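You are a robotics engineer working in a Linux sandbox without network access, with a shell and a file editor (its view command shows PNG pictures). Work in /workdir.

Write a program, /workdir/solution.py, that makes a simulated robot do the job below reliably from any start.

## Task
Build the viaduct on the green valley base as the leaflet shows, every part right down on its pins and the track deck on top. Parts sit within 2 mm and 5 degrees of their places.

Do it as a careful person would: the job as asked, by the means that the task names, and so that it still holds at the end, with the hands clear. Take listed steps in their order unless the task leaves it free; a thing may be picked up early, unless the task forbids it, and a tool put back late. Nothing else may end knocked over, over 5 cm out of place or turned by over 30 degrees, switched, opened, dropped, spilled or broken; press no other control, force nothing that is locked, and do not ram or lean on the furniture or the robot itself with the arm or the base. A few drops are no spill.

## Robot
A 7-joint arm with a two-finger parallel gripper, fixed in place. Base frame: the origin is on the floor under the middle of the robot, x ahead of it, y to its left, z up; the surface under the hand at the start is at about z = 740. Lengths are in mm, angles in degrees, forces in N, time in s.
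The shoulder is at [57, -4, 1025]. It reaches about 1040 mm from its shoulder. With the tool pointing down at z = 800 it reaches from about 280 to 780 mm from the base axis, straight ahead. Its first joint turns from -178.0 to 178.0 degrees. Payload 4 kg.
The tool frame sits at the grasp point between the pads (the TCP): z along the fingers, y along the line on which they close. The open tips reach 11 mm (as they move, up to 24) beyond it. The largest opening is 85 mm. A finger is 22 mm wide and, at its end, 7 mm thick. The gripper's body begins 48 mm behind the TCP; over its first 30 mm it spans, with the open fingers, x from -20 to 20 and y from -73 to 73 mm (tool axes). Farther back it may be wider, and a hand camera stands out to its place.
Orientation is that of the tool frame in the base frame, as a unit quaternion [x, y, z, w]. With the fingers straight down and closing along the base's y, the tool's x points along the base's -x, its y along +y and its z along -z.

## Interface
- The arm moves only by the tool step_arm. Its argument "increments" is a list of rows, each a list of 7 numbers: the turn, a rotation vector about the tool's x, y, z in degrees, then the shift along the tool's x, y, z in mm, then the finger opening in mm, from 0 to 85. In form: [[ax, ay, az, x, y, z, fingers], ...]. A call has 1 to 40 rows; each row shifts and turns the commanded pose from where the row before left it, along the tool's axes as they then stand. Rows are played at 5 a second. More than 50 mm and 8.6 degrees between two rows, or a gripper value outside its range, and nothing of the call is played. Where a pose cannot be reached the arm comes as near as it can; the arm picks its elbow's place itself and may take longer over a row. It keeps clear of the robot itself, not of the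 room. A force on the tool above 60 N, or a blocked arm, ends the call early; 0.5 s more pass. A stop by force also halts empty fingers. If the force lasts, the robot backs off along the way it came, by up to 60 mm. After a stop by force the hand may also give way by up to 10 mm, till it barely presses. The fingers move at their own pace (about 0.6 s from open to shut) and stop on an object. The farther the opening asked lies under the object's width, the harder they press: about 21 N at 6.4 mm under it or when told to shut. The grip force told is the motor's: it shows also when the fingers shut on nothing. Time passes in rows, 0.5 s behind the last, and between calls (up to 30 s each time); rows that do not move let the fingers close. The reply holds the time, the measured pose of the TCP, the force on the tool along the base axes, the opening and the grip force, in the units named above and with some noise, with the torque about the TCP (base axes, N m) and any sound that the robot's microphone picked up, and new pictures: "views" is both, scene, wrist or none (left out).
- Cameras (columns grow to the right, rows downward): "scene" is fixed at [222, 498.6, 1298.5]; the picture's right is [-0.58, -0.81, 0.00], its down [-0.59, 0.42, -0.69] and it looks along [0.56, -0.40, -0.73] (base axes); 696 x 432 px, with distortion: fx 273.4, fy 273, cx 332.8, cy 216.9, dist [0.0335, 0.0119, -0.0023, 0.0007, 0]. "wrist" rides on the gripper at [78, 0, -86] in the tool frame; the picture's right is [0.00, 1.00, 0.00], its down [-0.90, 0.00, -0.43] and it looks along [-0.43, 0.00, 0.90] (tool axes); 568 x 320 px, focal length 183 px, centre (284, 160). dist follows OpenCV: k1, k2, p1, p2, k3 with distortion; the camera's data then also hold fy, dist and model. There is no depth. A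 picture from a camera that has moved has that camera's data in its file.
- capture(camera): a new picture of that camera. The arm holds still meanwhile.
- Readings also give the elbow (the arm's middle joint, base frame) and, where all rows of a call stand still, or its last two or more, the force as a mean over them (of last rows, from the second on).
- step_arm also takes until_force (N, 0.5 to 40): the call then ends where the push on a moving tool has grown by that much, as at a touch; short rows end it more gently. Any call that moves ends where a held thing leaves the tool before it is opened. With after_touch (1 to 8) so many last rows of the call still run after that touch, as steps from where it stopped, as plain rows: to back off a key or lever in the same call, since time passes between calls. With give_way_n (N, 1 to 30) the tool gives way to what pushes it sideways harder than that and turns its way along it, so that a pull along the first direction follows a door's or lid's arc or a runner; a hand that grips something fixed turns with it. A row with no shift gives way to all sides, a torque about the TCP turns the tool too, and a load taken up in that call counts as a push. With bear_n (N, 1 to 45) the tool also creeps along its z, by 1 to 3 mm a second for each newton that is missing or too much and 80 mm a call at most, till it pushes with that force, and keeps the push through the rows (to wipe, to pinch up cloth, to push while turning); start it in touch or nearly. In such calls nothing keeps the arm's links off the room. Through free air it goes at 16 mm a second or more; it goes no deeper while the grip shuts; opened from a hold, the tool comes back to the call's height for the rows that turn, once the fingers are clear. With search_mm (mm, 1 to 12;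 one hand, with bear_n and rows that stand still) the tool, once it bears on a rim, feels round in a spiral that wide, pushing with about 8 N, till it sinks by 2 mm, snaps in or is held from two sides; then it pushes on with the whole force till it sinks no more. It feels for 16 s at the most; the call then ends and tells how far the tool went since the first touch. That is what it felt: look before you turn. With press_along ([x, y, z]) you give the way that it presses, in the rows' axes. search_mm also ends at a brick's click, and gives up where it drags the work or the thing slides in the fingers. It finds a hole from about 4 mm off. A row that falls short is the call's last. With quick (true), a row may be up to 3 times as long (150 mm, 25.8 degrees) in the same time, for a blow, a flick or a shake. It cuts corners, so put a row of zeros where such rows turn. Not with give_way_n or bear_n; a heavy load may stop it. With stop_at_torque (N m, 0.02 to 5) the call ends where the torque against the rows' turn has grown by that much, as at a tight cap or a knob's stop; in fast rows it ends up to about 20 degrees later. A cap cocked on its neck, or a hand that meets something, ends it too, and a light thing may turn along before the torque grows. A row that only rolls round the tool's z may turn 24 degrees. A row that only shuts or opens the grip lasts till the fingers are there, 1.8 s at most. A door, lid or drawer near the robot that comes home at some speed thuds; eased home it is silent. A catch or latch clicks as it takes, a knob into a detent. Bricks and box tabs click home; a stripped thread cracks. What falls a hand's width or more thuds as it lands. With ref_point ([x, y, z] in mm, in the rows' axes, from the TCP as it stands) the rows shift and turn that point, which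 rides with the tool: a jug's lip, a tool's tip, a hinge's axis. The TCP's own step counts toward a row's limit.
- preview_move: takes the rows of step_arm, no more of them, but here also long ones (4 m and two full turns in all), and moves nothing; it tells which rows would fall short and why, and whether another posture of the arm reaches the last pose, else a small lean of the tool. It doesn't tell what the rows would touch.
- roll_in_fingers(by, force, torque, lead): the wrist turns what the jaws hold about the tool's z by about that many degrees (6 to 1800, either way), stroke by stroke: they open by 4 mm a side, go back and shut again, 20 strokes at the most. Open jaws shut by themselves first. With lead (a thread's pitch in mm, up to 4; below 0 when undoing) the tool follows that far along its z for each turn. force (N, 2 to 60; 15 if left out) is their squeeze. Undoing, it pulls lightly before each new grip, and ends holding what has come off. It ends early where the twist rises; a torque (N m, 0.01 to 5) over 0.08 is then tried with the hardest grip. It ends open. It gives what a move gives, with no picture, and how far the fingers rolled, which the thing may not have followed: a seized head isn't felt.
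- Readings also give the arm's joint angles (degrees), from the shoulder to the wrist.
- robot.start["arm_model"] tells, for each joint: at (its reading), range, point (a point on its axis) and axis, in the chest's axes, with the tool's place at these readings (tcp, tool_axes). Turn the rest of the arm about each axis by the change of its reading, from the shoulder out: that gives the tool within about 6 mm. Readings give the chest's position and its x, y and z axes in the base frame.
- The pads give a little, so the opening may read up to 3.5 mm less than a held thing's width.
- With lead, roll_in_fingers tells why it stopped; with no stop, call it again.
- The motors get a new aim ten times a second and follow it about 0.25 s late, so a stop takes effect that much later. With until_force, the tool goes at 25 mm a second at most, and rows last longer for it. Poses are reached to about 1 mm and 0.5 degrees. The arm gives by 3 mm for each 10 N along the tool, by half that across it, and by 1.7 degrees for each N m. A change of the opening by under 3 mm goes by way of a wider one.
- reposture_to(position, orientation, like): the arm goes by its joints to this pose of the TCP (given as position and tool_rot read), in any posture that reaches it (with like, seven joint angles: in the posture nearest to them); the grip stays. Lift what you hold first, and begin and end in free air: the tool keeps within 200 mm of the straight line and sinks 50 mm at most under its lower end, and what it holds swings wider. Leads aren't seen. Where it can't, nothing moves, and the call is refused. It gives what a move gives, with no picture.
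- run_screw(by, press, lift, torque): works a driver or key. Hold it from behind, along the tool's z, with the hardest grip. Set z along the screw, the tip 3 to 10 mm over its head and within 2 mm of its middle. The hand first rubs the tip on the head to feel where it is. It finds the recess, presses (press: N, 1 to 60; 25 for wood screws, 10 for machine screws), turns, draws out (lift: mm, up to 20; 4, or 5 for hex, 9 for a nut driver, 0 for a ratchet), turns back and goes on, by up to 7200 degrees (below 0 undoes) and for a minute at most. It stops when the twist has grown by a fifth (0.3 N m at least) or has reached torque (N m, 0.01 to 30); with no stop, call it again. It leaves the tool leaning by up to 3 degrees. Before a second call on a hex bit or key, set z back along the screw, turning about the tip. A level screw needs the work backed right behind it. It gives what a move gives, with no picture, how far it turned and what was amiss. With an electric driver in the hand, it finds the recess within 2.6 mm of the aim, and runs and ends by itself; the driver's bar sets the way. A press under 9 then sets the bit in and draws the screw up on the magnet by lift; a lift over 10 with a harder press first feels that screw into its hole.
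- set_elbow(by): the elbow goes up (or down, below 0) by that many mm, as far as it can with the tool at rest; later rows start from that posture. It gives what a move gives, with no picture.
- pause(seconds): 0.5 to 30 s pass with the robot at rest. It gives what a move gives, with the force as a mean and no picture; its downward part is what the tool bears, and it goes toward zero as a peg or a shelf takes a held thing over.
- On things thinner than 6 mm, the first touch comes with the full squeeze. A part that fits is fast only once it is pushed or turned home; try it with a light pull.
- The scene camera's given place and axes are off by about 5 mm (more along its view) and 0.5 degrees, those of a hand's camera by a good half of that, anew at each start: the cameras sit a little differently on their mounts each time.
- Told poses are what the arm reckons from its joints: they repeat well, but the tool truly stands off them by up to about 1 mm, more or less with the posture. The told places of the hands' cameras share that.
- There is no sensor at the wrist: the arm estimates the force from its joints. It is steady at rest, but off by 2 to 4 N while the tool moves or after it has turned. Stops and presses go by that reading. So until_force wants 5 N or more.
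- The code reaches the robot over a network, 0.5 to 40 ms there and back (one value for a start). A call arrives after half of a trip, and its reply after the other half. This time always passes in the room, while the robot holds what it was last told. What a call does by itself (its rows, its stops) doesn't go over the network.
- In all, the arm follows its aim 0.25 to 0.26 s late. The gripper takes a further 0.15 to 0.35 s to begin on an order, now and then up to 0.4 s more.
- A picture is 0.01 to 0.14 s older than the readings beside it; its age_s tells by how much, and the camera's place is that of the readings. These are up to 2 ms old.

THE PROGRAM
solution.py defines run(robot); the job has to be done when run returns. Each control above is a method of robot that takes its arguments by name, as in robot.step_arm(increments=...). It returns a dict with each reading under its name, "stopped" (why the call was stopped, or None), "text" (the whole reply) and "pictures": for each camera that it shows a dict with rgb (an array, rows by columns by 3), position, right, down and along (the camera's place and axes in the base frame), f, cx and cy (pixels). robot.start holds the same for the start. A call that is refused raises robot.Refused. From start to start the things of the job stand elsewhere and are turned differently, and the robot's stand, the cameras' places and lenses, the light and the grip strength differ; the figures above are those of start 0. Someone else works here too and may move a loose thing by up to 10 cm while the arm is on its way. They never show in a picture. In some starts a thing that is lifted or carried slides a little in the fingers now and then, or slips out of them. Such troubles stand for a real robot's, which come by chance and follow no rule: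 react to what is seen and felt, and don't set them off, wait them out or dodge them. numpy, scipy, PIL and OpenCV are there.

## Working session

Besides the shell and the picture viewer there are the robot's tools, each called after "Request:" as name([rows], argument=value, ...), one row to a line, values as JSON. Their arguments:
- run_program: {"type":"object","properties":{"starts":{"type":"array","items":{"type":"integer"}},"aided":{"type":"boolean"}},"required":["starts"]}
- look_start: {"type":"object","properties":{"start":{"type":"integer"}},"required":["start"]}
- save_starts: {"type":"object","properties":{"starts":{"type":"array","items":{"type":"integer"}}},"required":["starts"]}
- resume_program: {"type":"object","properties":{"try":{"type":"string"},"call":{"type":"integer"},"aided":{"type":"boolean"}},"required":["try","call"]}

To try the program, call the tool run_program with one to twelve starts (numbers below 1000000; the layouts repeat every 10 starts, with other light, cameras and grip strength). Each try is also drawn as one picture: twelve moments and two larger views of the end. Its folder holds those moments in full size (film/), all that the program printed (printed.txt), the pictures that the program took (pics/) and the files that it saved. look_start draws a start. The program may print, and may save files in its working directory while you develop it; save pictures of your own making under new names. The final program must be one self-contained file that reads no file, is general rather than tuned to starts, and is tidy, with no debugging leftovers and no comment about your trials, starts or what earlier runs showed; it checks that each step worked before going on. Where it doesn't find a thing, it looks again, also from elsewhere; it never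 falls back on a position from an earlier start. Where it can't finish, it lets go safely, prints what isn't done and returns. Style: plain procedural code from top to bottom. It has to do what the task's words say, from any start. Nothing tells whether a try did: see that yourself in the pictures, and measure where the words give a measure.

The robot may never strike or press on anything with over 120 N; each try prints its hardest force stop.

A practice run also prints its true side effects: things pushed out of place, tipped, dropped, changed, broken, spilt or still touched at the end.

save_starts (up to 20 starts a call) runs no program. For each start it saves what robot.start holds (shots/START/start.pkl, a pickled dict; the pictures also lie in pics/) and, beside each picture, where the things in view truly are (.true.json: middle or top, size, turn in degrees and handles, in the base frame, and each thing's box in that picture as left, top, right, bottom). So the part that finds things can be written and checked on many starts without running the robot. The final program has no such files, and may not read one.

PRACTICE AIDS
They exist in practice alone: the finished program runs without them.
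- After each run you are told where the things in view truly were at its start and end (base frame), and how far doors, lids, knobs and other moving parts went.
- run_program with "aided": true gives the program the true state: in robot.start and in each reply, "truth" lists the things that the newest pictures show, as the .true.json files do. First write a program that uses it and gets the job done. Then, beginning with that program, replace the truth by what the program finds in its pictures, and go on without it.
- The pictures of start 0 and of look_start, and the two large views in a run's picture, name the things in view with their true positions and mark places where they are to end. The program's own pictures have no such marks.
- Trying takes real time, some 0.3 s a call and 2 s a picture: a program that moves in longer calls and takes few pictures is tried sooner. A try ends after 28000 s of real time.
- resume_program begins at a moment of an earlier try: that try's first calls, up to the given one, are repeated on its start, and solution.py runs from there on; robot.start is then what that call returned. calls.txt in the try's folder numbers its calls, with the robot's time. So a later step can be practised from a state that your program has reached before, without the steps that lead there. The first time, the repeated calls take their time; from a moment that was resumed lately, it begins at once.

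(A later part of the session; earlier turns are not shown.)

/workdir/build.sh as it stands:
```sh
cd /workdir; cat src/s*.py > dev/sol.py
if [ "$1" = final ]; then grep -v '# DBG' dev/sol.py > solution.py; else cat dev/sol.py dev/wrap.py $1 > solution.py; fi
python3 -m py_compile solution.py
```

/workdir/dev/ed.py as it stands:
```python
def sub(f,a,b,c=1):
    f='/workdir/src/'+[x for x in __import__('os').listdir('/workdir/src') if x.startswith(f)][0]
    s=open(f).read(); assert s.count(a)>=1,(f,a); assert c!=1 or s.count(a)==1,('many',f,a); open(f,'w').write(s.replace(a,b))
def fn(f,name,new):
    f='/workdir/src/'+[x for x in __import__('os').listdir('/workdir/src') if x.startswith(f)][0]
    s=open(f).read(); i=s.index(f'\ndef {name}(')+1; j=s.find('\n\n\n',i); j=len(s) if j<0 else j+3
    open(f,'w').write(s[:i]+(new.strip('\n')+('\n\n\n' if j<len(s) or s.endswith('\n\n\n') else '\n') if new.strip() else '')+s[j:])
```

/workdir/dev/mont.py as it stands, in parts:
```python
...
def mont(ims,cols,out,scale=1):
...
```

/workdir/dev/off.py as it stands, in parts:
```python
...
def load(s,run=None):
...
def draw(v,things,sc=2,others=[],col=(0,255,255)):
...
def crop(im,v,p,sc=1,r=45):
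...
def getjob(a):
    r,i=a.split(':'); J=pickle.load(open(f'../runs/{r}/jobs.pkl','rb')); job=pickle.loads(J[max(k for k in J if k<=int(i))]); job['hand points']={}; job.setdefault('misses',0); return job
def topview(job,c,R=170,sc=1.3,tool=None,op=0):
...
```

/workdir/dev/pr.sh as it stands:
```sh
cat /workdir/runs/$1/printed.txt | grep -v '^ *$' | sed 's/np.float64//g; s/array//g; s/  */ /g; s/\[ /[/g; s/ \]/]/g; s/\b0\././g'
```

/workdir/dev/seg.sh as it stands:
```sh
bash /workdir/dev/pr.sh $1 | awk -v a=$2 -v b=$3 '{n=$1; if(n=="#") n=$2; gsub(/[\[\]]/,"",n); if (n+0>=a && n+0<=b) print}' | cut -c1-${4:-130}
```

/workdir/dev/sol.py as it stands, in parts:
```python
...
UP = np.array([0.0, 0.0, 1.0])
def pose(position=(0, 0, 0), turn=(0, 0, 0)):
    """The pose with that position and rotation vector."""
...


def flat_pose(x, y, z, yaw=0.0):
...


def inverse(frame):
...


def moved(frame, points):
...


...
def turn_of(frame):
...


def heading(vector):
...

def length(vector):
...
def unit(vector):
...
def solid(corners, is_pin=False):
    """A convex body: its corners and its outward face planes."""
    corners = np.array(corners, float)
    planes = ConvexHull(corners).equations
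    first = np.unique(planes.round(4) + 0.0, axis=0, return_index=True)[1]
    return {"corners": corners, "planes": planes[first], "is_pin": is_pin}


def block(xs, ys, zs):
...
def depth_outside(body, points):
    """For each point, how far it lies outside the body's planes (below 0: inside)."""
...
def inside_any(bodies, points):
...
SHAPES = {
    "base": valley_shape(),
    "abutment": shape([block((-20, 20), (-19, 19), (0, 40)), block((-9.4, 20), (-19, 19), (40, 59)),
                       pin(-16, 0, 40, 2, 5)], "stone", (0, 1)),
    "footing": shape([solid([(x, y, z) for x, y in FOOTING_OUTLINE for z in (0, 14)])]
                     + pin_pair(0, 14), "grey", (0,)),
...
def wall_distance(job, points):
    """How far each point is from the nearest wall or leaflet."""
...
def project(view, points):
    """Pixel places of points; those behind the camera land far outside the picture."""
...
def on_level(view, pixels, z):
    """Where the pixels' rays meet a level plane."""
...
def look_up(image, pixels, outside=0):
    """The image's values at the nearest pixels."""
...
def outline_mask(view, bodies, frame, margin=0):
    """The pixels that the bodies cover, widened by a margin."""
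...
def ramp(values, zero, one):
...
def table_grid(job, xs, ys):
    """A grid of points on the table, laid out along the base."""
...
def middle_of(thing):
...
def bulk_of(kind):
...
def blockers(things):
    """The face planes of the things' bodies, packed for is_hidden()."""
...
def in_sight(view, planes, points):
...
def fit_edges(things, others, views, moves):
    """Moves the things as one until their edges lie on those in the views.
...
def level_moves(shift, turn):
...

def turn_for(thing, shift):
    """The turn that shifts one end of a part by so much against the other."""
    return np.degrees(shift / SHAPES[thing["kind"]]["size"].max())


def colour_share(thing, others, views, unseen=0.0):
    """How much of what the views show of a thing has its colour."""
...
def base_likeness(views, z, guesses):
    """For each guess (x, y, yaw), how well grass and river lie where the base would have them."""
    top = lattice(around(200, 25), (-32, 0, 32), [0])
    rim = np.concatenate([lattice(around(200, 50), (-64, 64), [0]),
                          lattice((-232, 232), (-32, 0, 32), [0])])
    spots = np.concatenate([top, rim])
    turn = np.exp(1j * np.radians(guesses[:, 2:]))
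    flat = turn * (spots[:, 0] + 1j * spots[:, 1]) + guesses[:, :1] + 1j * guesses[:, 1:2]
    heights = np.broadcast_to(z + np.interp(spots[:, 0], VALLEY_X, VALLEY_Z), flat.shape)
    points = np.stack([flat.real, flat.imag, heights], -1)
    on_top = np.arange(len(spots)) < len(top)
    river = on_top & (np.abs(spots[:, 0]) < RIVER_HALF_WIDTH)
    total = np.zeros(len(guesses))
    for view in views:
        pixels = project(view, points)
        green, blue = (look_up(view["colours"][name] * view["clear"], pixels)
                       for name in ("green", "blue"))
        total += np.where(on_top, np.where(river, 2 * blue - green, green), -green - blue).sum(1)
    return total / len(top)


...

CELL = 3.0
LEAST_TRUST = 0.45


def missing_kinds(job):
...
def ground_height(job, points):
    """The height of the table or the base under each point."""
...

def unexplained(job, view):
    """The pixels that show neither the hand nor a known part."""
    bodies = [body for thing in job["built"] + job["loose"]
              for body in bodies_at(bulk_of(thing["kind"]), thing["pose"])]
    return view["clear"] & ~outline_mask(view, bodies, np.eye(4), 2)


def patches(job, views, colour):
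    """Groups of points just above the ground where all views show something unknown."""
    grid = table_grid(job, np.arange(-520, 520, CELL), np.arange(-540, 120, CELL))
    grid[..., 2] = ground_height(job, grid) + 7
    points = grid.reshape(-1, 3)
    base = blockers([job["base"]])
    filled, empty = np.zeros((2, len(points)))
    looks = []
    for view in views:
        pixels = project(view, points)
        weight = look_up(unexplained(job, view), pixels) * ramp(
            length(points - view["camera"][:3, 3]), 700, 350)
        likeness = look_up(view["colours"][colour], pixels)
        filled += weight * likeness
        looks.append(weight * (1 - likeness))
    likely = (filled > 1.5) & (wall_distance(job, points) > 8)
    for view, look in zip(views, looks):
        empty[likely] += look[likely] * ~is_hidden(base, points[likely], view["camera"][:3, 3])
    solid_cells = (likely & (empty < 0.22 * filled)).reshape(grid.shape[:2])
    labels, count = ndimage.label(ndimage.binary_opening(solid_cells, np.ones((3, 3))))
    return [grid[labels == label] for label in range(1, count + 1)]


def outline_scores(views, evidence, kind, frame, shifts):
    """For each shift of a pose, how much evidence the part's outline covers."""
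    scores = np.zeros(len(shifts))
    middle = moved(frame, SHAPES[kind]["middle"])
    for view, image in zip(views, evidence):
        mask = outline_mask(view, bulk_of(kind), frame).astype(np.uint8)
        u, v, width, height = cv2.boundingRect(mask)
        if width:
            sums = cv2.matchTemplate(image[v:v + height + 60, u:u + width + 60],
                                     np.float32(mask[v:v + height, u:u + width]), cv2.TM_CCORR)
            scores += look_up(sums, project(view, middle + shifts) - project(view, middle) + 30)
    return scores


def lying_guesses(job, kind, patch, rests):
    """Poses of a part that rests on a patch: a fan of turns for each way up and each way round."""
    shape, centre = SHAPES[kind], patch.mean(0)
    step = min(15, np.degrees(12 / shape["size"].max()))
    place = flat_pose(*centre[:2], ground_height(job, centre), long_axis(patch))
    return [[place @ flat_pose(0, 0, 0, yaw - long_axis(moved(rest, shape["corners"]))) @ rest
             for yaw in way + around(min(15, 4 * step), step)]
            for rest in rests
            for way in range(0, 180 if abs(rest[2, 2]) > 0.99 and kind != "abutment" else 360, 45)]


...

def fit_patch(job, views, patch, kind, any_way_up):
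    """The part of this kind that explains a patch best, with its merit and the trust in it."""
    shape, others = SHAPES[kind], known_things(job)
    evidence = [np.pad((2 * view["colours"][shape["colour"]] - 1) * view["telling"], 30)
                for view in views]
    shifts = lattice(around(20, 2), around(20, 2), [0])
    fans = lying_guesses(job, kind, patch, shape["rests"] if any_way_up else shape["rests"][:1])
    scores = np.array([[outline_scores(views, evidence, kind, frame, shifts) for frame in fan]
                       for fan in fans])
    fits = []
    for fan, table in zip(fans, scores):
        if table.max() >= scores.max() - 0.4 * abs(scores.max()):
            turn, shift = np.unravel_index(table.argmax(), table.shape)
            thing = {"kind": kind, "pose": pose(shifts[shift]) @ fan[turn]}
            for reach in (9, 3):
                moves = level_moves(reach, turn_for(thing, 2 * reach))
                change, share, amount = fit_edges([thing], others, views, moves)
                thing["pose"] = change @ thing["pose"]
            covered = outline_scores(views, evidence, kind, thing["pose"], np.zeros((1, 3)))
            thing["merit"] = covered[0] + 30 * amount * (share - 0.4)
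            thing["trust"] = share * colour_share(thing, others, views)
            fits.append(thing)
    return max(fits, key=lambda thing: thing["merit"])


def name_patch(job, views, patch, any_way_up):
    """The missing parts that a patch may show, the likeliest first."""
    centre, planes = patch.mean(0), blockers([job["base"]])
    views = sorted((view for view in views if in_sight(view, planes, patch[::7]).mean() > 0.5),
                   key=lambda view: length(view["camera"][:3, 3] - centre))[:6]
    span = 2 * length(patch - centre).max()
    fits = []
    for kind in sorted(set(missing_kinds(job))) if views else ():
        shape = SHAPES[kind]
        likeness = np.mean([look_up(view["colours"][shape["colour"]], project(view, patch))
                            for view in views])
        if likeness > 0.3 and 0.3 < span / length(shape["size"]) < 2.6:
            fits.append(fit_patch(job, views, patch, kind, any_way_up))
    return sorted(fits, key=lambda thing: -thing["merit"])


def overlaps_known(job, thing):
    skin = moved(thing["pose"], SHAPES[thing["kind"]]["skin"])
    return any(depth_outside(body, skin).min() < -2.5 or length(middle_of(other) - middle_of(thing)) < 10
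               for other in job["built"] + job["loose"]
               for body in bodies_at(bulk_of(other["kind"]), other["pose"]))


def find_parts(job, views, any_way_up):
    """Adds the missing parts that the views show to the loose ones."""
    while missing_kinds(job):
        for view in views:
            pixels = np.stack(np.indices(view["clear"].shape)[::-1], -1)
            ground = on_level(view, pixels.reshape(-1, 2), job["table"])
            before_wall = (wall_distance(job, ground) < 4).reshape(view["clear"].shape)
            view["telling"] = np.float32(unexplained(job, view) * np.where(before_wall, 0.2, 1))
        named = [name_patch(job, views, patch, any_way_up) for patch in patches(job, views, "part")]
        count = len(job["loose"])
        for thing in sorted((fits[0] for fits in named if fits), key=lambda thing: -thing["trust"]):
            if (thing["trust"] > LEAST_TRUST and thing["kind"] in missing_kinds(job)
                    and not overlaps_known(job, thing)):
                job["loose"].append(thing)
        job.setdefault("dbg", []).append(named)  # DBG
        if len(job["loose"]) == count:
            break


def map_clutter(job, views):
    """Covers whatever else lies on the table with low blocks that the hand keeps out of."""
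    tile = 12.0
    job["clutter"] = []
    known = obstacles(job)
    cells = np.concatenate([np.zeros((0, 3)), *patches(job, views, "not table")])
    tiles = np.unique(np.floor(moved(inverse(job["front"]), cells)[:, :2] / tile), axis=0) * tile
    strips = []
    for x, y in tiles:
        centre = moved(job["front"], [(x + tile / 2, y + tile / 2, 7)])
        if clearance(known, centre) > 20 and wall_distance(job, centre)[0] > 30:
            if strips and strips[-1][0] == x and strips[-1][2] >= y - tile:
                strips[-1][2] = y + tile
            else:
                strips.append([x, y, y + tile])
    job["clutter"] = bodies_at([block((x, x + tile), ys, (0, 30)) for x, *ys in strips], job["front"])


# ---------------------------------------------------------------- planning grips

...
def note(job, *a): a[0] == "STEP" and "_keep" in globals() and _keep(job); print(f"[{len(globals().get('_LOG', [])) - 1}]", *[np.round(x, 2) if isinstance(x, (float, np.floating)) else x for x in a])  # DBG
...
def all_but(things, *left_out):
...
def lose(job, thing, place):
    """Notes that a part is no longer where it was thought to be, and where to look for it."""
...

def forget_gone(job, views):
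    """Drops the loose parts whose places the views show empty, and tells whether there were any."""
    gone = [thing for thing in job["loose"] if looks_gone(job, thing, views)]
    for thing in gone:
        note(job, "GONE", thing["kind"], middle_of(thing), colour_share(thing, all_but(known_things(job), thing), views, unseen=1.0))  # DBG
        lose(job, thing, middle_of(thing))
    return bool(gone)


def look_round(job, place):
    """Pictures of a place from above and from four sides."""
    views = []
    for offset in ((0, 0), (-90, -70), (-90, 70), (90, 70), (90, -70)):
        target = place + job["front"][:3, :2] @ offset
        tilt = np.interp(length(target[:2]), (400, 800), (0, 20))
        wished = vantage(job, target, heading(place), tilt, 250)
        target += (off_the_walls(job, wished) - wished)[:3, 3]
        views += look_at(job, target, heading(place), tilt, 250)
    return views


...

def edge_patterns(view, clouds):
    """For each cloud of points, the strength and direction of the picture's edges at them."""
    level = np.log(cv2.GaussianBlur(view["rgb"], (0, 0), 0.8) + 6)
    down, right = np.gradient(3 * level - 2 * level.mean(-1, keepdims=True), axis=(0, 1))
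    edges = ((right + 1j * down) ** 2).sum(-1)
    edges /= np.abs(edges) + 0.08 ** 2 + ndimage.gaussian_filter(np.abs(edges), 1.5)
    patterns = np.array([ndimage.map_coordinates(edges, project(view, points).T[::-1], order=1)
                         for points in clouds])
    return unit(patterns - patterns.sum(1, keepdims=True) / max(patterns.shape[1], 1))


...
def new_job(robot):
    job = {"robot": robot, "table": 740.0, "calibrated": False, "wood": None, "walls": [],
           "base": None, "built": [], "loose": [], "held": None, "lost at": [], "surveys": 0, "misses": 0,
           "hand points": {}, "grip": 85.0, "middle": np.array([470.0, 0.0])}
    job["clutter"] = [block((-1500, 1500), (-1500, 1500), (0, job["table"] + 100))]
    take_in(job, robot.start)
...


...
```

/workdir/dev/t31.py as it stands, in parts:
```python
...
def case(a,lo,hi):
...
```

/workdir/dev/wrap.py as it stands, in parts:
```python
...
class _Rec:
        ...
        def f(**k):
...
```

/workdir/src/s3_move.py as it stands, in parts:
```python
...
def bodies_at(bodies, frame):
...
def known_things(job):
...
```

View /workdir/tmp/a.png

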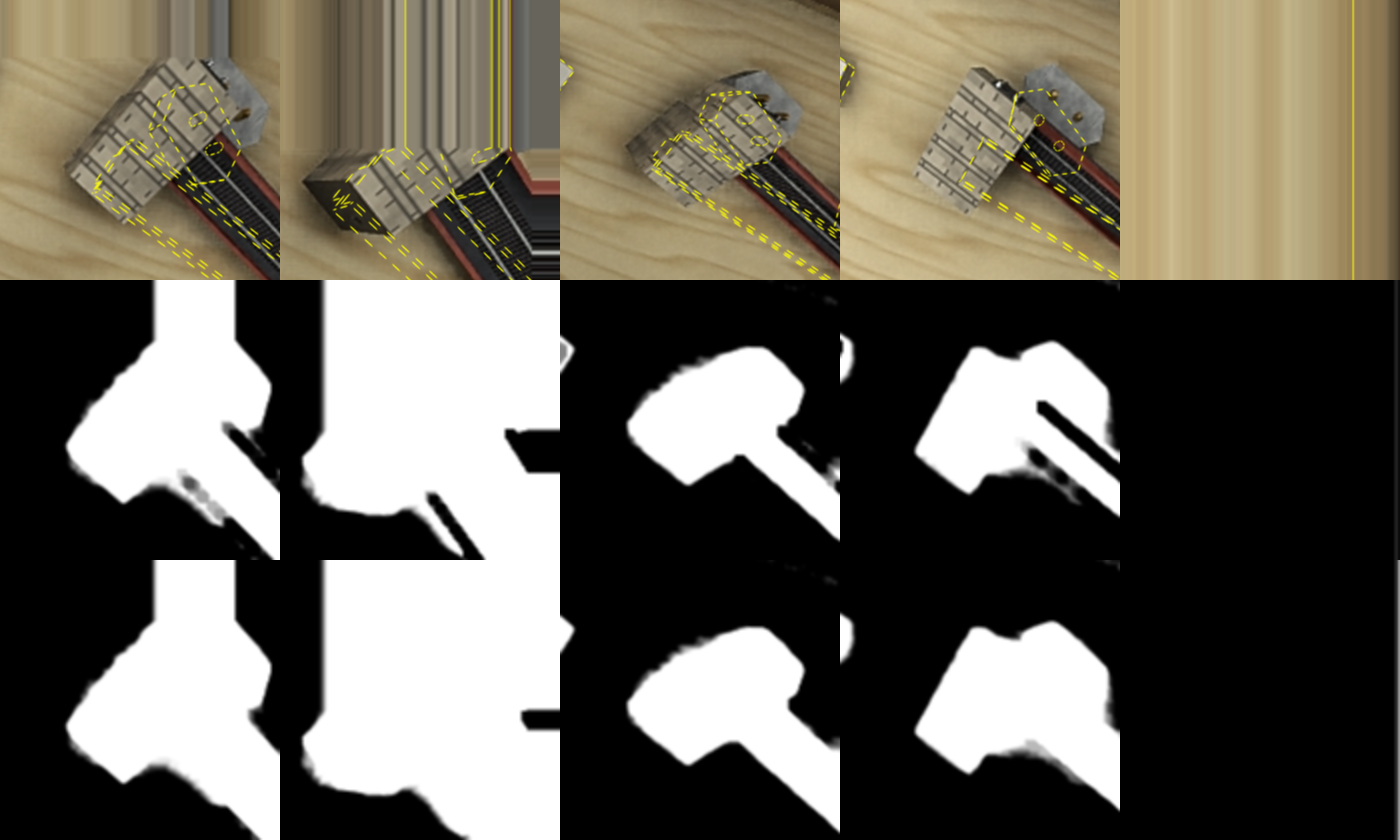

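```bash
cd /workdir/dev && export OMP_NUM_THREADS=1 && cp -r ../src ../tmp/src_route && cat > e3.py <<'E'
from ed import *
fn('s7','outline_scores','''
def edge_field(view):
    """The picture's edges as complex numbers: their strength, and twice the angle of their normal."""
    level = np.log(cv2.GaussianBlur(view["rgb"], (0, 0), 0.8) + 6)
    down, right = np.gradient(3 * level - 2 * level.mean(-1, keepdims=True), axis=(0, 1))
    edges = ((right + 1j * down) ** 2).sum(-1)
    return edges / (np.abs(edges) + 0.08 ** 2 + ndimage.gaussian_filter(np.abs(edges), 1.5))


def clues(view, colour):
    """For each pixel, how well a part of this colour may cover it, and the edge that it shows."""
    if colour not in view["clues"]:
        likeness, telling = view["colours"][colour], view["telling"]
        outside = ndimage.distance_transform_edt((likeness < 0.5) & (telling > 0))
        edges = ndimage.gaussian_filter(edge_field(view) * telling, 1.2)
        layers = [0.5 * likeness * telling - np.minimum(outside, 12) / 4, edges.real, edges.imag]
        view["clues"][colour] = np.float32(np.stack(layers, -1))
    return view["clues"][colour]


def rough_scores(views, kind, frames):
    """For each of many poses of a part, how well its edges agree with the clues."""
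    shape = SHAPES[kind]
    edges = shape["edges"][shape["edges"][:, 12] == 0]
    edges = edges[np.linspace(0, len(edges) - 1, 60).astype(int)]
    points = np.float32(np.c_[np.r_[edges[:, :3], edges[:, :3] + unit(edges[:, 3:6])], np.ones(120)])
    scores = np.zeros(len(frames))
    for view in views:
        in_camera = inverse(view["camera"]) @ frames
        x, y, z = np.float32(in_camera[:, :3].swapaxes(0, 1)) @ points.T
        flat = (x + 1j * y) / np.maximum(z, 1) * np.float32(view["focal"][0])
        pixels, along = flat[:, :60] + complex(*view["centre"]), flat[:, 60:] - flat[:, :60]
        seen = cv2.remap(clues(view, shape["colour"]), pixels.real.copy(), pixels.imag.copy(),
                         cv2.INTER_LINEAR)
        eyes = -np.einsum("nij,ni->nj", in_camera[:, :3, :3], in_camera[:, :3, 3])
        one, other = (eyes @ normals.T > (normals * edges[:, :3]).sum(1)
                      for normals in (edges[:, 6:9], edges[:, 9:12]))
        along = along ** 2 / (np.abs(along) ** 2 + 0.02)
        crossing = seen[..., 1] * along.real + seen[..., 2] * along.imag
        scores += (seen[..., 0] - 4 * crossing * (one | other)).mean(1)
    return scores


def many_poses(positions, turns):
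    frames = np.tile(np.eye(4), (len(turns), 1, 1))
    frames[:, :3, :3] = Rotation.from_rotvec(turns).as_matrix()
    frames[:, :3, 3] = positions
    return frames


def shaken(job, kind, frames, amount, any_way_up):
    """The poses, each moved at random by about that many mm, but not into the ground."""
    shape = SHAPES[kind]
    shifts, turns = job["random"].normal(0, amount, (2, len(frames), 3))
    if not any_way_up:
        shifts[:, 2] = turns[:, :2] = 0
    turns /= np.sqrt(shape["size"] @ shape["size"] - shape["size"] ** 2) / 2
    frames = frames @ many_poses(shape["middle"] + shifts, turns) @ pose(-shape["middle"])
    corners = shape["outer corners"] @ frames[:, :3, :3].swapaxes(1, 2) + frames[:, None, :3, 3]
    sunk = (ground_height(job, corners) - corners[..., 2]).max(1)
    frames[:, 2, 3] += np.maximum(sunk, 0) if any_way_up else sunk
    return frames


def first_guesses(job, kind, patch, any_way_up):
    """Many poses in which a part rests on the ground and covers some of a patch."""
    shape, random = SHAPES[kind], job["random"]
    rests = np.repeat(shape["rests"] if any_way_up else shape["rests"][:1], 1500, axis=0)
    places = patch[random.integers(len(patch), size=len(rests))] - 100 * UP
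    frames = many_poses(places, np.outer(random.uniform(0, 2 * np.pi, len(rests)), UP)) @ rests
    offsets = random.uniform(-0.4, 0.4, (len(rests), 3)) * shape["size"]
    frames = frames @ many_poses(offsets, 0 * offsets)
    return shaken(job, kind, frames, 4, any_way_up)


def climb(job, views, kind, frames, amounts, any_way_up):
    """Betters each pose by random steps of these sizes. Gives the poses, the best first."""
    for amount in amounts:
        tries = np.concatenate([frames, shaken(job, kind, np.tile(frames, (15, 1, 1)), amount, any_way_up)])
        scores = rough_scores(views, kind, tries).reshape(-1, len(frames))
        frames = tries[scores.argmax(0) * len(frames) + np.arange(len(frames))]
    return frames[np.argsort(-scores.max(0))]
''')
fn('s7','lying_guesses','')
fn('s7','long_axis','')
fn('s7','fit_patch','''
def rate(job, views, thing, moves):
    """The part with its edges fitted to the views, with its merit and the trust in it."""
    thing, others = dict(thing), all_but(known_things(job), thing)
    for some_moves in moves:
        change, share, amount = fit_edges([thing], others, views, some_moves)
        thing["pose"] = change @ thing["pose"]
    covered = sum(((2 * view["colours"][SHAPES[thing["kind"]]["colour"]] - 1) * view["telling"])
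                  [outline_mask(view, bulk_of(thing["kind"]), thing["pose"])].sum() for view in views)
    return dict(thing, merit=covered + 30 * amount * (share - 0.4), share=share,
                trust=share * colour_share(thing, others, views))


def settle(job, views, thing):
    """Fits a part as lying flat on the ground or, if that is clearly worse, as leaning."""
    shape, frame = SHAPES[thing["kind"]], thing["pose"]
    rest = max(shape["rests"], key=lambda rest: rest[2, :3] @ frame[2, :3])
    flat = flat_pose(*middle_of(thing)[:2], ground_height(job, middle_of(thing)),
                     heading((frame @ inverse(rest))[:3, 0])) @ rest
    fit = rate(job, views, dict(thing, pose=flat), [level_moves(3, turn_for(thing, 6))])
    if not np.allclose(flat, frame):
        leaning = rate(job, views, thing, [any_moves(thing, 1.5)] * 2)
        fit = leaning if leaning["trust"] > fit["trust"] + 0.05 else fit
    return fit


def fit_patch(job, views, patch, kind, any_way_up):
    """The part of this kind that explains a patch best."""
    middle = SHAPES[kind]["middle"]
    frames = first_guesses(job, kind, patch, any_way_up)
    frames = frames[np.argsort(-rough_scores(views, kind, frames))[:len(frames) // 100]]
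    best = climb(job, views, kind, frames, np.geomspace(6, 0.8, 18 if any_way_up else 8), any_way_up)[0]
    turns = Rotation.create_group("O" if any_way_up else "C4").as_rotvec()
    frames = climb(job, views, kind, best @ many_poses(middle, turns) @ pose(-middle),
                   np.geomspace(2, 0.4, 12 if any_way_up else 5), any_way_up)
    return max((settle(job, views, {"kind": kind, "pose": frame}) for frame in frames[:8]),
               key=lambda thing: thing["merit"])
''')
sub('s7','0.3 < span / length(shape["size"]) < 2.6','0.3 < span / length(shape["size"]) < (99 if any_way_up else 2.6)')
sub('s5','''def turn_for(''','''def any_moves(thing, shift):
    """Moves every way, each of which takes the ends of a part about that far."""
    axes, size = thing["pose"][:3, :3].T, SHAPES[thing["kind"]]["size"]
    turns = np.degrees(2 * shift / np.sqrt(size @ size - size ** 2))
    return np.block([[shift * axes, 0 * axes], [0 * axes, turns[:, None] * axes]])


def turn_for(''')
sub('s1','''"corners": corners,
            "size"''','''"corners": corners,
            "outer corners": corners[ConvexHull(corners).vertices],
            "size"''')
fn('s9','edge_patterns','''
def edge_patterns(view, clouds):
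    """For each cloud of points, the strength and direction of the picture's edges at them."""
    edges = edge_field(view)
    patterns = np.array([ndimage.map_coordinates(edges, project(view, points).T[::-1], order=1)
                         for points in clouds])
    return unit(patterns - patterns.sum(1, keepdims=True) / max(patterns.shape[1], 1))
''')
sub('s7','''            view["telling"] = np.float32(''','''            view["clues"] = {}
            view["telling"] = np.float32(''')
sub('s9','''"hand points": {}, ''','''"hand points": {}, "random": np.random.default_rng(0), ''')
E
python3 e3.py; bash ../build.sh; sed -i "s/job.setdefault('misses',0); return job/job.setdefault('misses',0); job.setdefault('random',np.random.default_rng(0)); return job/" off.py
cat > t32.py <<'E'
# initial stock on recorded surveys
from t31 import *
for r in sys.argv[2:]:
    job=getjob(r+':'+str(min(pickle.load(open(f'../runs/{r}/jobs.pkl','rb'))))); n=min(pickle.load(open(f'../runs/{r}/jobs.pkl','rb')))
    job,views=case(f'{r}:{n}',1,n); views=views[-14:]
    old=job['loose']; job['loose']=[]
    t=time.time(); find_parts(job,views,sys.argv[1]=='1'); t=time.time()-t
    bad=[]
    for o in old:
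        m=min(job['loose'],key=lambda x:length(middle_of(x)-middle_of(o)))
        e=inverse(o['pose'])@m['pose']; a=length(turn_of(e))
        if o['kind']!='abutment': a=min(a,length(turn_of(e@flat_pose(0,0,0,180))))
        if m['kind']!=o['kind'] or length(e[:3,3])>1.5 or a>3: bad.append((o['kind'],middle_of(o).round(),round(o['trust'],2),m['kind'],e[:3,3],turn_of(e),round(m['trust'],2)))
    print(r,round(t),missing_kinds(job),round(min(x['trust'] for x in job['loose']),2),bad,flush=True)
E
(python3 t32.py 0 018_start50 018_start51 018_start57 > ../tmp/o1 2>&1 & python3 t32.py 1 018_start52 > ../tmp/o2 2>&1; wait; cat ../tmp/o1 ../tmp/o2) | sed 's/array//g; s/np.float64//g; s/  */ /g'
```

```text
018_start50 18 [] 0.53 []
018_start51 19 [] 0.64 []
018_start57 19 [] 0.74 []
018_start52 175 [] 0.63 []
```

```bash
cd /workdir/dev && export OMP_NUM_THREADS=1 && cat > t33.py <<'E'
# false fits on clutter
from t31 import *
for r in sys.argv[1:]:
    n=min(pickle.load(open(f'../runs/{r}/jobs.pkl','rb')))
    job,views=case(f'{r}:{n}',1,n); views=views[-14:]
    sol.missing_kinds=lambda job:[k for k in SHAPES if k!='base']; sol.LEAST_TRUST=2
    t=time.time(); find_parts(job,views,True)
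    print(r,round(time.time()-t),'true',np.sort([x['trust'] for x in job['loose']])[:4],len(job['dbg'][-1]))
    for fits in job['dbg'][-1]:
        if fits and max(f['trust'] for f in fits)>.4: print('  ',middle_of(fits[0]).round(),[(f['kind'][:5],round(f['trust'],2),round(f['merit'])) for f in fits if f['trust']>.4],flush=True)
E
(python3 t33.py 018_start50 018_start51 018_start57 > ../tmp/o1 2>&1 & python3 t33.py 018_start52 018_start56 018_start54 > ../tmp/o2 2>&1; wait; cat ../tmp/o1 ../tmp/o2) | sed 's/array//g; s/np.float64//g; s/  */ /g'
```

```text
018_start50 47 true [0.53 0.57 0.58 0.62] 8
 [626. 400. 768.] [('tall ', (0.5), 1965), ('mediu', (0.53), 1809), ('cap', (0.59), 1634), ('short', (0.5), 1573), ('footi', (0.5), 1356)]
 [243. 244. 756.] [('tall ', (0.5), 1901)]
 [626. 413. 765.] [('tall ', (0.48), 1697), ('cap', (0.66), 1596), ('mediu', (0.42), 1590), ('short', (0.5), 1498), ('footi', (0.55), 1459)]
018_start51 42 true [0.64 0.66 0.71 0.72] 7
 [498. 539. 762.] [('mediu', (0.46), -33)]
 [579. 527. 767.] [('tall ', (0.61), 2125), ('mediu', (0.62), 2109), ('short', (0.57), 1824), ('cap', (0.69), 1808), ('footi', (0.55), 1566)]
 [495. 441. 752.] [('cap', (0.4), 507)]
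018_start57 62 true [0.72 0.73 0.77 0.79] 10
 [551. 491. 766.] [('cap', (0.45), 454), ('short', (0.42), 247), ('footi', (0.48), 236), ('tall ', (0.4), 139)]
 [627. 439. 767.] [('tall ', (0.6), 2572), ('mediu', (0.58), 2324), ('cap', (0.71), 2217), ('short', (0.59), 2117), ('footi', (0.61), 2011)]
 [243. 288. 757.] [('cap', (0.43), 982)]
 [543. 394. 757.] [('cap', (0.44), 549)]
 [241. -96. 783.] [('short', (0.4), 2106)]
018_start52 40 true [0.66 0.66 0.69 0.69] 6
 [499. 487. 763.] [('short', (0.49), 142), ('mediu', (0.41), -4)]
 [577. 445. 768.] [('tall ', (0.56), 2161), ('mediu', (0.52), 2002), ('footi', (0.53), 1749), ('cap', (0.64), 1675), ('short', (0.55), 1594)]
 [192. 290. 759.] [('tall ', (0.4), 1910), ('short', (0.41), 1285), ('cap', (0.42), 887)]
 [198. -92. 785.] [('tall ', (0.41), 2830), ('short', (0.42), 2141)]
 [ 198. -168. 757.] [('deck', (0.41), 8762)]
018_start56 40 true [0.7 0.72 0.74 0.77] 11
 [498. 440. 762.] [('cap', (0.43), 618), ('footi', (0.44), 396), ('short', (0.41), 9)]
 [577. 412. 767.] [('tall ', (0.52), 2049), ('mediu', (0.55), 1872), ('short', (0.48), 1646), ('cap', (0.6), 1612), ('footi', (0.51), 1505)]
 [198. 234. 767.] [('tall ', (0.42), 2165), ('cap', (0.41), 870)]
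018_start54 60 true [0.57 0.62 0.62 0.67] 8
 [576. 492. 766.] [('tall ', (0.5), 2156), ('mediu', (0.52), 2008), ('cap', (0.59), 1970), ('short', (0.48), 1801), ('footi', (0.52), 1662)]
 [192. 307. 758.] [('abutm', (0.41), 3877)]
 [197. -95. 755.] [('deck', (0.42), 8944)]
```

```bash
cd /workdir/dev && export OMP_NUM_THREADS=1 && cat > e4.py <<'E'
from ed import *
fn('s7','rate','''
def refitted(job, views, thing, moves):
    """The part's pose with its edges laid on the views, the trust in it and the edges' support."""
    others = all_but(known_things(job), thing)
    for some_moves in moves:
        change, share, amount = fit_edges([thing], others, views, some_moves)
        thing = dict(thing, pose=change @ thing["pose"])
    return dict(thing, support=amount * (share - 0.4), trust=share * colour_share(thing, others, views))


def merit_of(views, thing):
    """How much of the unknown in the views a part explains, and how well it stands out."""
    covered, ring, alike = 0.0, 1.0, 0.0
    for view in views:
        likeness, telling = view["colours"][SHAPES[thing["kind"]]["colour"]], view["telling"]
        inside, near, wide = (outline_mask(view, bulk_of(thing["kind"]), thing["pose"], margin)
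                              for margin in (0, 2, 5))
        covered += (2 * likeness[inside] - 1) @ telling[inside]
        ring += (wide & ~near).sum()
        alike += likeness[wide & ~near] @ telling[wide & ~near]
    return {"merit": covered + 30 * thing["support"], "alike": alike / ring}
''')
sub('s7','fit = rate(','fit = refitted(')
sub('s7','leaning = rate(','leaning = refitted(')
sub('s7','''+ 0.05 else fit
    return fit''','''+ 0.05 else fit
    return dict(fit, **merit_of(views, fit))''')
E
python3 e4.py; bash ../build.sh; sed -i "s/round(f\['merit'\]))/round(f['merit']),round(float(f['alike']),2))/" t33.py; sed -i "s/,bad,flush/,bad,np.sort([x['alike'] for x in job['loose']])[-4:],flush/" t32.py
(python3 t33.py 018_start50 018_start51 018_start57 > ../tmp/o1 2>&1 & python3 t32.py 0 018_start5{0,1,2,3,4,5,6,7,8,9} > ../tmp/o2 2>&1; wait; cat ../tmp/o1 ../tmp/o2) | sed 's/array//g; s/np.float64//g; s/  */ /g'
```

```text
018_start50 59 true [0.53 0.57 0.58 0.62] 8
 [626. 400. 768.] [('tall ', (0.5), 1965, 0.09), ('mediu', (0.53), 1809, 0.09), ('cap', (0.59), 1634, 0.15), ('short', (0.5), 1573, 0.14), ('footi', (0.5), 1356, 0.11)]
 [243. 244. 756.] [('tall ', (0.5), 1901, 0.61)]
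 [626. 413. 765.] [('tall ', (0.48), 1697, 0.11), ('cap', (0.66), 1596, 0.16), ('mediu', (0.42), 1590, 0.12), ('short', (0.5), 1498, 0.14), ('footi', (0.55), 1459, 0.13)]
018_start51 63 true [0.64 0.66 0.71 0.72] 7
 [498. 539. 762.] [('mediu', (0.46), -33, 0.0)]
 [579. 527. 767.] [('tall ', (0.61), 2125, 0.11), ('mediu', (0.62), 2109, 0.12), ('short', (0.57), 1824, 0.15), ('cap', (0.69), 1808, 0.14), ('footi', (0.55), 1566, 0.13)]
 [495. 441. 752.] [('cap', (0.4), 507, 0.03)]
018_start57 70 true [0.72 0.73 0.77 0.79] 10
 [551. 491. 766.] [('cap', (0.45), 454, 0.01), ('short', (0.42), 247, 0.0), ('footi', (0.48), 236, 0.0), ('tall ', (0.4), 139, 0.0)]
 [627. 439. 767.] [('tall ', (0.6), 2572, 0.05), ('mediu', (0.58), 2324, 0.08), ('cap', (0.71), 2217, 0.15), ('short', (0.59), 2117, 0.09), ('footi', (0.61), 2011, 0.09)]
 [243. 288. 757.] [('cap', (0.43), 982, 0.56)]
 [543. 394. 757.] [('cap', (0.44), 549, 0.02)]
 [241. -96. 783.] [('short', (0.4), 2106, 0.56)]
018_start50 28 [] 0.53 [] [0.08 0.1 0.13 0.13]
018_start51 23 [] 0.64 [] [0.11 0.15 0.18 0.27]
018_start52 22 [] 0.66 [] [0.03 0.04 0.07 0.08]
018_start53 34 [] 0.54 [] [0.08 0.08 0.09 0.11]
018_start54 26 [] 0.58 [] [0.04 0.05 0.05 0.13]
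018_start55 28 [] 0.72 [] [0.03 0.06 0.16 0.19]
018_start56 28 [] 0.7 [] [0.03 0.03 0.11 0.19]
018_start57 27 [] 0.74 [] [0.05 0.06 0.07 0.08]
018_start58 30 [] 0.59 [] [0.08 0.09 0.13 0.17]
018_start59 27 [] 0.58 [] [0.11 0.15 0.17 0.17]
```

```bash
cd /workdir/dev && export OMP_NUM_THREADS=1 && cat > e5.py <<'E'
from ed import *
fn('s7','merit_of','''
def merit(views, thing):
    """How much of the unknown in the views a fitted part explains."""
    covered = 0.0
    for view in views:
        inside = outline_mask(view, bulk_of(thing["kind"]), thing["pose"])
        likeness = view["colours"][SHAPES[thing["kind"]]["colour"]]
        covered += (2 * likeness[inside] - 1) @ view["telling"][inside]
    return covered + 30 * thing["support"]
''')
sub('s7','dict(fit, **merit_of(views, fit))','dict(fit, merit=merit(views, fit))')
E
python3 e5.py; bash ../build.sh; cat > t33.py <<'E'
# false fits on clutter
from t31 import *
for r in sys.argv[2:]:
    n=min(pickle.load(open(f'../runs/{r}/jobs.pkl','rb')))
    job,views=case(f'{r}:{n}',1,n); views=views[-14:]
    sol.missing_kinds=lambda job:[k for k in SHAPES if k!='base']; sol.LEAST_TRUST=2
    t=time.time(); find_parts(job,views,sys.argv[1]=='1')
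    print(r,'true',[(x['kind'][:5],round(x['trust'],2)) for x in sorted(job['loose'],key=lambda x:x['trust'])[:3]],end=' false ')
    for fits in job['dbg'][-1]:
        if fits and max(f['trust'] for f in fits)>.38: print(moved(inverse(job['front']),middle_of(fits[0]))[:2].round(),[(f['kind'][:5],round(f['trust'],2)) for f in fits if f['trust']>.38 or f is fits[0]],end='')
    print(flush=True)
E
(python3 t33.py 0 018_start5{0,1,2,3,4,5,6,7,8,9} > ../tmp/o1 2>&1 & python3 t33.py 0 013_start3{0,1,2,3,4,5,6,7,8,9} > ../tmp/o2 2>&1; wait; cat ../tmp/o1 ../tmp/o2) | sed 's/array//g; s/np.float64//g; s/  */ /g; s/[()]//g'
```

```text
018_start50 true ['deck', 0.53, 'abutm', 0.57, 'tall ', 0.58] false 
018_start51 true ['tall ', 0.64, 'mediu', 0.66, 'abutm', 0.71] false 
018_start52 true ['mediu', 0.66, 'girde', 0.66, 'tall ', 0.69] false 
018_start53 true ['deck', 0.54, 'girde', 0.58, 'mediu', 0.58] false 
018_start54 true ['deck', 0.57, 'abutm', 0.62, 'abutm', 0.62] false 
018_start55 true ['deck', 0.71, 'tall ', 0.73, 'short', 0.74] false 
018_start56 true ['deck', 0.7, 'tall ', 0.72, 'abutm', 0.74] false 
018_start57 true ['short', 0.72, 'mediu', 0.73, 'deck', 0.77] false 
018_start58 true ['deck', 0.59, 'tall ', 0.68, 'mediu', 0.68] false [-464. -146.] ['short', 0.39]
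018_start59 true ['deck', 0.57, 'tall ', 0.6, 'short', 0.6] false 
013_start30 true ['deck', 0.53, 'abutm', 0.55, 'tall ', 0.55] false 
013_start31 true ['abutm', 0.67, 'tall ', 0.67, 'mediu', 0.67] false [-461. -146.] ['short', 0.4]
013_start32 true ['girde', 0.51, 'deck', 0.52, 'girde', 0.59] false [ 137. -544.] ['abutm', 0.23, 'tall ', 0.41]
013_start33 true ['cap', 0.69, 'tall ', 0.71, 'cap', 0.71] false 
013_start34 true ['deck', 0.56, 'girde', 0.6, 'abutm', 0.61] false 
013_start35 true ['deck', 0.64, 'short', 0.69, 'mediu', 0.7] false 
013_start36 true ['deck', 0.6, 'girde', 0.62, 'abutm', 0.66] false 
013_start37 true ['deck', 0.62, 'girde', 0.64, 'short', 0.67] false [ 131. -544.] ['abutm', 0.25, 'mediu', 0.41, 'short', 0.38]
013_start38 true ['deck', 0.49, 'girde', 0.54, 'girde', 0.56] false 
013_start39 true ['deck', 0.64, 'tall ', 0.66, 'abutm', 0.66] false 
```

```bash
cd /workdir/dev && export OMP_NUM_THREADS=1 && cat > e6.py <<'E'
from ed import *
fn('s7','unexplained','''
def known_bulk(job):
    return [body for thing in job["built"] + job["loose"]
            for body in bodies_at(bulk_of(thing["kind"]), thing["pose"])]


def mark_unknown(job, view):
    """Marks the pixels that show neither the hand nor a known part, and how much each tells."""
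    pixels = np.stack(np.indices(view["clear"].shape)[::-1], -1)
    ground = on_level(view, pixels.reshape(-1, 2), job["table"])
    before_wall = (wall_distance(job, ground) < 4).reshape(view["clear"].shape)
    view["unknown"] = view["clear"] & ~outline_mask(view, known_bulk(job), np.eye(4), 2)
    view["telling"] = np.float32(view["unknown"] * np.where(before_wall, 0.2, 1))
    view["clues"] = {}


def over_the_ground(job):
    """A grid of points a little above the table, the base and the known parts."""
    grid = table_grid(job, np.arange(-520, 520, CELL), np.arange(-540, 160, CELL))
    points, bodies = grid.reshape(-1, 3), known_bulk(job)
    points[:, 2] = ground_height(job, points) + PATCH_HEIGHT
    buried = np.arange(len(points))
    while len(buried):
        buried = buried[inside_any(bodies, points[buried] - (PATCH_HEIGHT - 1) * UP)]
        points[buried] += 2 * UP
    return points.reshape(grid.shape)
''')
sub('s7','''    grid = table_grid(job, np.arange(-520, 520, CELL), np.arange(-540, 120, CELL))
    grid[..., 2] = ground_height(job, grid) + 7
''','''    grid = over_the_ground(job)
''')
sub('s7','''look_up(unexplained(job, view), pixels) * ramp(
            length(points - view["camera"][:3, 3]), 700, 350)''','''look_up(view["unknown"], pixels) * nearness''')
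sub('s7','''        pixels = project(view, points)
        weight''','''        pixels = project(view, points)
        nearness = ramp(length(points - view["camera"][:3, 3]), 700, 350)
        weight''')
sub('s7','CELL = 3.0\n','CELL = 3.0\nPATCH_HEIGHT = 7.0\n')
sub('s7','edge_field(view) * telling','edge_field(view) * view["unknown"]')
sub('s7','''    places = patch[random.integers(len(patch), size=len(rests))] - 100 * UP
    frames = many_poses(places, np.outer(random.uniform(0, 2 * np.pi, len(rests)), UP)) @ rests
    offsets = random.uniform(-0.4, 0.4, (len(rests), 3)) * shape["size"]
    frames = frames @ many_poses(offsets, 0 * offsets)
''','''    places = patch[random.integers(len(patch), size=len(rests))] - PATCH_HEIGHT * UP
    frames = many_poses(places, np.outer(random.uniform(0, 2 * np.pi, len(rests)), UP)) @ rests
    offsets = random.uniform(-0.4, 0.4, (len(rests), 3)) * shape["size"]
    frames[:, :2, 3] += np.einsum("nij,nj->ni", frames[:, :2, :3], offsets)
''')
fn('s7','name_patch','''
def nearest_views(job, views, points):
    """The few nearest views in which neither the hand nor the base hides most of the points."""
    planes = blockers([job["base"]])
    return sorted((view for view in views if in_sight(view, planes, points).mean() > 0.5),
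                  key=lambda view: length(view["camera"][:3, 3] - points.mean(0)))[:6]


def name_patch(job, views, patch, any_way_up):
    """The missing parts that a patch may show, the likeliest first."""
    views = nearest_views(job, views, patch[::7])
    span = 2 * length(patch - patch.mean(0)).max()
    least, most = (0.15, np.inf) if any_way_up else (0.3, 2.6)
    fits = []
    for kind in sorted(set(missing_kinds(job))) if len(views) > any_way_up else ():
        shape = SHAPES[kind]
        likeness = np.mean([look_up(view["colours"][shape["colour"]], project(view, patch))
                            for view in views])
        if likeness > least and least < span / length(shape["size"]) < most:
            fits.append(fit_patch(job, views, patch, kind, any_way_up))
    return sorted(fits, key=lambda thing: -thing["merit"])
''')
fn('s7','overlaps_known','''
def place_is_taken(job, thing):
    """Whether a part would lie in a known one, or where a thing that is not of the kit lies."""
    middle, skin = middle_of(thing), moved(thing["pose"], SHAPES[thing["kind"]]["skin"])
    return (any(depth_outside(body, skin).min() < -3.5 for body in known_bulk(job))
            or any(length(middle_of(other) - middle) < 10 for other in job["built"] + job["loose"])
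            or any(depth_outside(body, middle) < 6 for body in job["foreign"]))
''')
fn('s7','find_parts','''
def least_trust(job):
    return LEAST_TRUST - 0.02 * min(job["misses"], 5)


def find_parts(job, views, any_way_up):
    """Adds the missing parts that the views show to the loose ones."""
    while missing_kinds(job):
        named = [name_patch(job, views, patch, any_way_up) for patch in patches(job, views, "part")
                 if inside_any(job["foreign"], patch).mean() < 0.9]
        count = len(job["loose"])
        for thing in sorted((fits[0] for fits in named if fits), key=lambda thing: -thing["trust"]):
            if (thing["trust"] > least_trust(job) and thing["kind"] in missing_kinds(job)
                    and not place_is_taken(job, thing)):
                job["loose"].append(thing)
        job.setdefault("dbg", []).append(named)  # DBG
        if len(job["loose"]) == count:
            break
''')
sub('s7','''    for view in views:
        pixels = project(view, points)
        nearness''','''    for view in views:
        mark_unknown(job, view)
        pixels = project(view, points)
        nearness''')
sub('s7','''for x, *ys in strips], job["front"])
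''','''for x, *ys in strips], job["front"])
    if not missing_kinds(job):
        job["foreign"] = job["foreign"] or job["clutter"]
''')
sub('s9','"hand points": {}, ','"foreign": [], "hand points": {}, ')
sub('s9','''def look_round(''','''def review(job, views):
    """Fits the loose parts anew where the views show them well, and finds those that have moved."""
    forget_gone(job, views)
    for thing in list(job["loose"]):
        near = [view for view in nearest_views(job, views, middle_of(thing)[None])
                if length(view["camera"][:3, 3] - middle_of(thing)) < 380]
        if len(near) > 1:
            fit = refitted(job, near, thing, [level_moves(2, turn_for(thing, 3))])
            if fit["trust"] < max(least_trust(job), 0.75 * thing["trust"]):
                note(job, "MOVED", thing["kind"], middle_of(thing), thing["trust"], fit["trust"])  # DBG
                lose(job, thing, middle_of(thing))
    find_parts(job, views, True)


def look_round(''')
sub('s9','''            forget_gone(job, views)
            find_parts(job, views, True)
''','''            review(job, views)
''')
sub('s9','''        forget_gone(job, views)
        find_parts(job, views, True)
''','''        review(job, views)
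''')
E
python3 e6.py; bash ../build.sh
python3 - <<'E'
s=open('off.py').read()
s=s.replace("; return job\ndef topview","; job.setdefault('foreign',pickle.loads(J[min(J)])['clutter']); return job\ndef topview")
open('off.py','w').write(s)
E
cat > t34.py <<'E'
# python3 t34.py out run:call:lo:hi[:kind] ...
from t31 import *
ims=[]
for a in sys.argv[2:]:
    r,c,lo,hi,*k=a.split(':')
    job,views=case(f'{r}:{c}',int(lo),int(hi))
    if k: job['loose']=job['loose'][:-int(k[0])]
    old=list(job['loose']); t=time.time(); print(a,missing_kinds(job),len(views)); review(job,views)
    new=all_but(job['loose'],*old); print('  ',round(time.time()-t),'s missing',missing_kinds(job))
    for x in new: print('  +',x['kind'],middle_of(x),x['pose'][2,:3],round(x['trust'],2))
    rest=[f[0] for n in job.get('dbg',[]) for f in n if f and not any(f[0] is x for x in new)]
    for x in rest:
        if x['trust']>.35: print('  -',x['kind'],middle_of(x),x['pose'][2,:3],round(x['trust'],2))
    show=new or sorted(rest,key=lambda x:-x['trust'])[:1]
    if show:
        c=middle_of(show[-1]); vs=(nearest_views(job,views,c[None])*5)[:5]
        ims+=[crop(draw(v,show,2,all_but(known_things(job),*show)),v,c,2,55) for v in vs]
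mont(ims,5,f'../tmp/{sys.argv[1]}.png',1)
E
bash seg.sh 017_start44 283 420 110 | grep -E 'search|survey|STEP'; bash seg.sh 017_start41 300 380 110 | grep -E 'search|survey|STEP'
python3 t34.py a 018_start56:141:103:113 018_start56:141:114:141
```

```text
[326] searched 5 ['footing'] [('medium pier', ([649.77, 134.34, 765.04]), ([., ., 1.]), (.75))]
[336] searched 5 ['footing'] [('girder', ([638.97, 55.56, 748.04]), ([., ., 1.]), (.65))]
[346] searched 5 [] [('footing', ([566.95, 493.02, 753.04]), ([-1., ., .]), (.51))]
[346] STEP ('footing', 90) shove ('footing', ([567., 493.]), ([-1., ., .]), (13.7))
[365] searched 5 [] [('footing', ([573.32, 512.61, 753.04]), ([1., ., .]), (.52))]
[365] STEP ('footing', 90) shove ('footing', ([573., 513.]), ([1., ., .]), (14.0))
[384] searched 5 [] [('footing', ([564.47, 501.03, 753.04]), ([1., ., .]), (.52))]
[384] STEP ('footing', 90) shove ('footing', ([564., 501.]), ([1., ., .]), (14.0))
[403] searched 5 [] [('footing', ([564.71, 517.48, 753.04]), ([1., ., .]), (.5))]
[403] STEP ('footing', 90) None None
[325] searched 5 ['short pier'] [('medium pier', ([540.13, -110.29, 764.8]), ([., ., 1.]), (.57))]
[353] surveyed 14 ['short pier'] [('medium pier', ([540.13, -110.29, 764.8]), ([., ., 1.]), (.57))]
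[353] STEP ('short pier', -90) None None
018_start56:141:103:113 ['abutment'] 5
[-1] MOVED footing [593.71  61.99 747.2 ] 0.82 0.3
[-1] MOVED deck [531.57 -77.56 748.7 ] 0.65 0.26
   39 s missing []
  + deck [540.83 -75.09 756.64] [ 0.    0.2  -0.98] 0.66
  + abutment [574.79  97.36 768.15] [0.95 0.   0.31] 0.8
  + footing [609.46  58.67 747.2 ] [0. 0. 1.] 0.8
  - abutment [574.92  97.31 767.77] [0.95 0.   0.31] 0.78
018_start56:141:114:141 ['abutment'] 14
[-1] MOVED footing [593.71  61.99 747.2 ] 0.82 0.25
[-1] MOVED deck [531.57 -77.56 748.7 ] 0.65 0.23
   76 s missing []
  + deck [543.32 -75.1  751.68] [-0.   -0.65  0.76] 0.66
  + abutment [574.81  97.71 767.93] [0.95 0.   0.3 ] 0.77
  + footing [609.75  58.61 747.2 ] [0. 0. 1.] 0.77
  - footing [ 640.79 -170.76  766.79] [-0.36 -0.93  0.  ] 0.4
  - abutment [574.85  97.65 767.98] [0.96 0.   0.29] 0.75
  - footing [ 640.53 -168.66  766.56] [ 0.21 -0.98  0.01] 0.4
  - footing [ 640.68 -170.    768.33] [-0.31  0.95  0.01] 0.39
```

View /workdir/tmp/a.png

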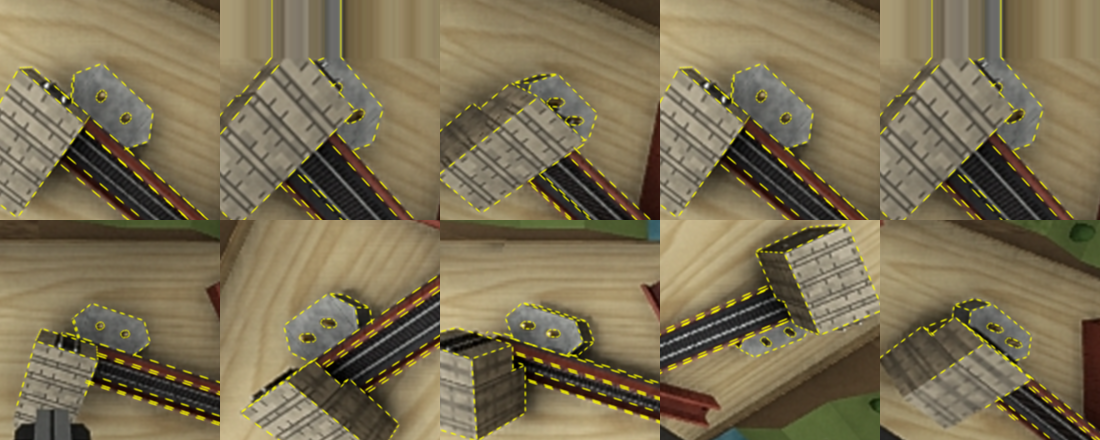

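```bash
cd /workdir/dev && export OMP_NUM_THREADS=1 && for r in ../runs/01[2378]_*; do awk -v r=${r##*/} '/STEP/{s=$3 $4 $5 $6} /TESTDROP/{t=1} /SLIPPED/{if(!t) printf "%s %s %s | ", substr(r,10), $1, substr(s,3,6); t=0}' $r/printed.txt; done; echo; bash seg.sh 017_start44 283 330 110; python3 t34.py a 018_start56:141:114:120 017_start44:346:315:326:1 017_start41:353:314:325 017_start41:353:326:353 | tail -n +7
```

```text
20 [42] abutme | 23 [181] tallpi | 23 [445] deck', | 28 [77] footin | 28 [118] footin | 31 [62] abutme | 33 [164] footin | 33 [186] footin | 34 [196] cap',- | 34 [291] girder | 36 [44] abutme | 46 [479] medium | 50 [202] tallpi | 50 [305] cap',9 | 54 [154] tallpi | 54 [403] girder | 55 [80] footin | 55 [113] footin | 55 [244] tallpi | 56 [44] abutme | 56 [102] abutme | 59 [191] shortp | 59 [324] cap',0 | 59 [356] cap',0 | 59 [453] girder | 
[283] TESTDROP footing [72. -25. 122.]
[284] SLIPPED [694.1 -29.9 862.5]
[287] seated? footing [.82 1.68 . . . .1] False .21 .0
[303] seated? footing [3.03 8.9 10.18 -.35 -.2 .05] False .14 .0
[314] CHECK 4
[314] seated? abutment [-.04 .27 . . . -.07] True .78 .78
[314] seated? abutment [.14 .28 . . . .5] True .69 .67
[314] seated? footing [.39 .27 . . . -.02] True .88 .87
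[314] seated? footing [.12 -.34 . . . .03] True .85 .83
[326] searched 5 ['footing'] [('medium pier', ([649.77, 134.34, 765.04]), ([., ., 1.]), (.75))]
  - abutment [575.09  97.63 768.27] [ 0.95 -0.    0.3 ] 0.83
  - footing [603.81  59.39 764.19] [ 0.62  0.38 -0.69] 0.47
017_start44:346:315:326:1 ['footing'] 5
   3 s missing []
  + footing [665.73  79.94 767.62] [0.04 0.11 0.99] 0.81
017_start41:353:314:325 ['short pier'] 5
   5 s missing []
  + short pier [779.07  56.71 763.92] [0.2  0.87 0.44] 0.63
017_start41:353:326:353 ['short pier'] 14
   12 s missing []
  + short pier [778.61  56.79 764.12] [0.21 0.87 0.44] 0.64
  - short pier [202.76  -5.79 765.34] [ 0.58 -0.73 -0.37] 0.46
```

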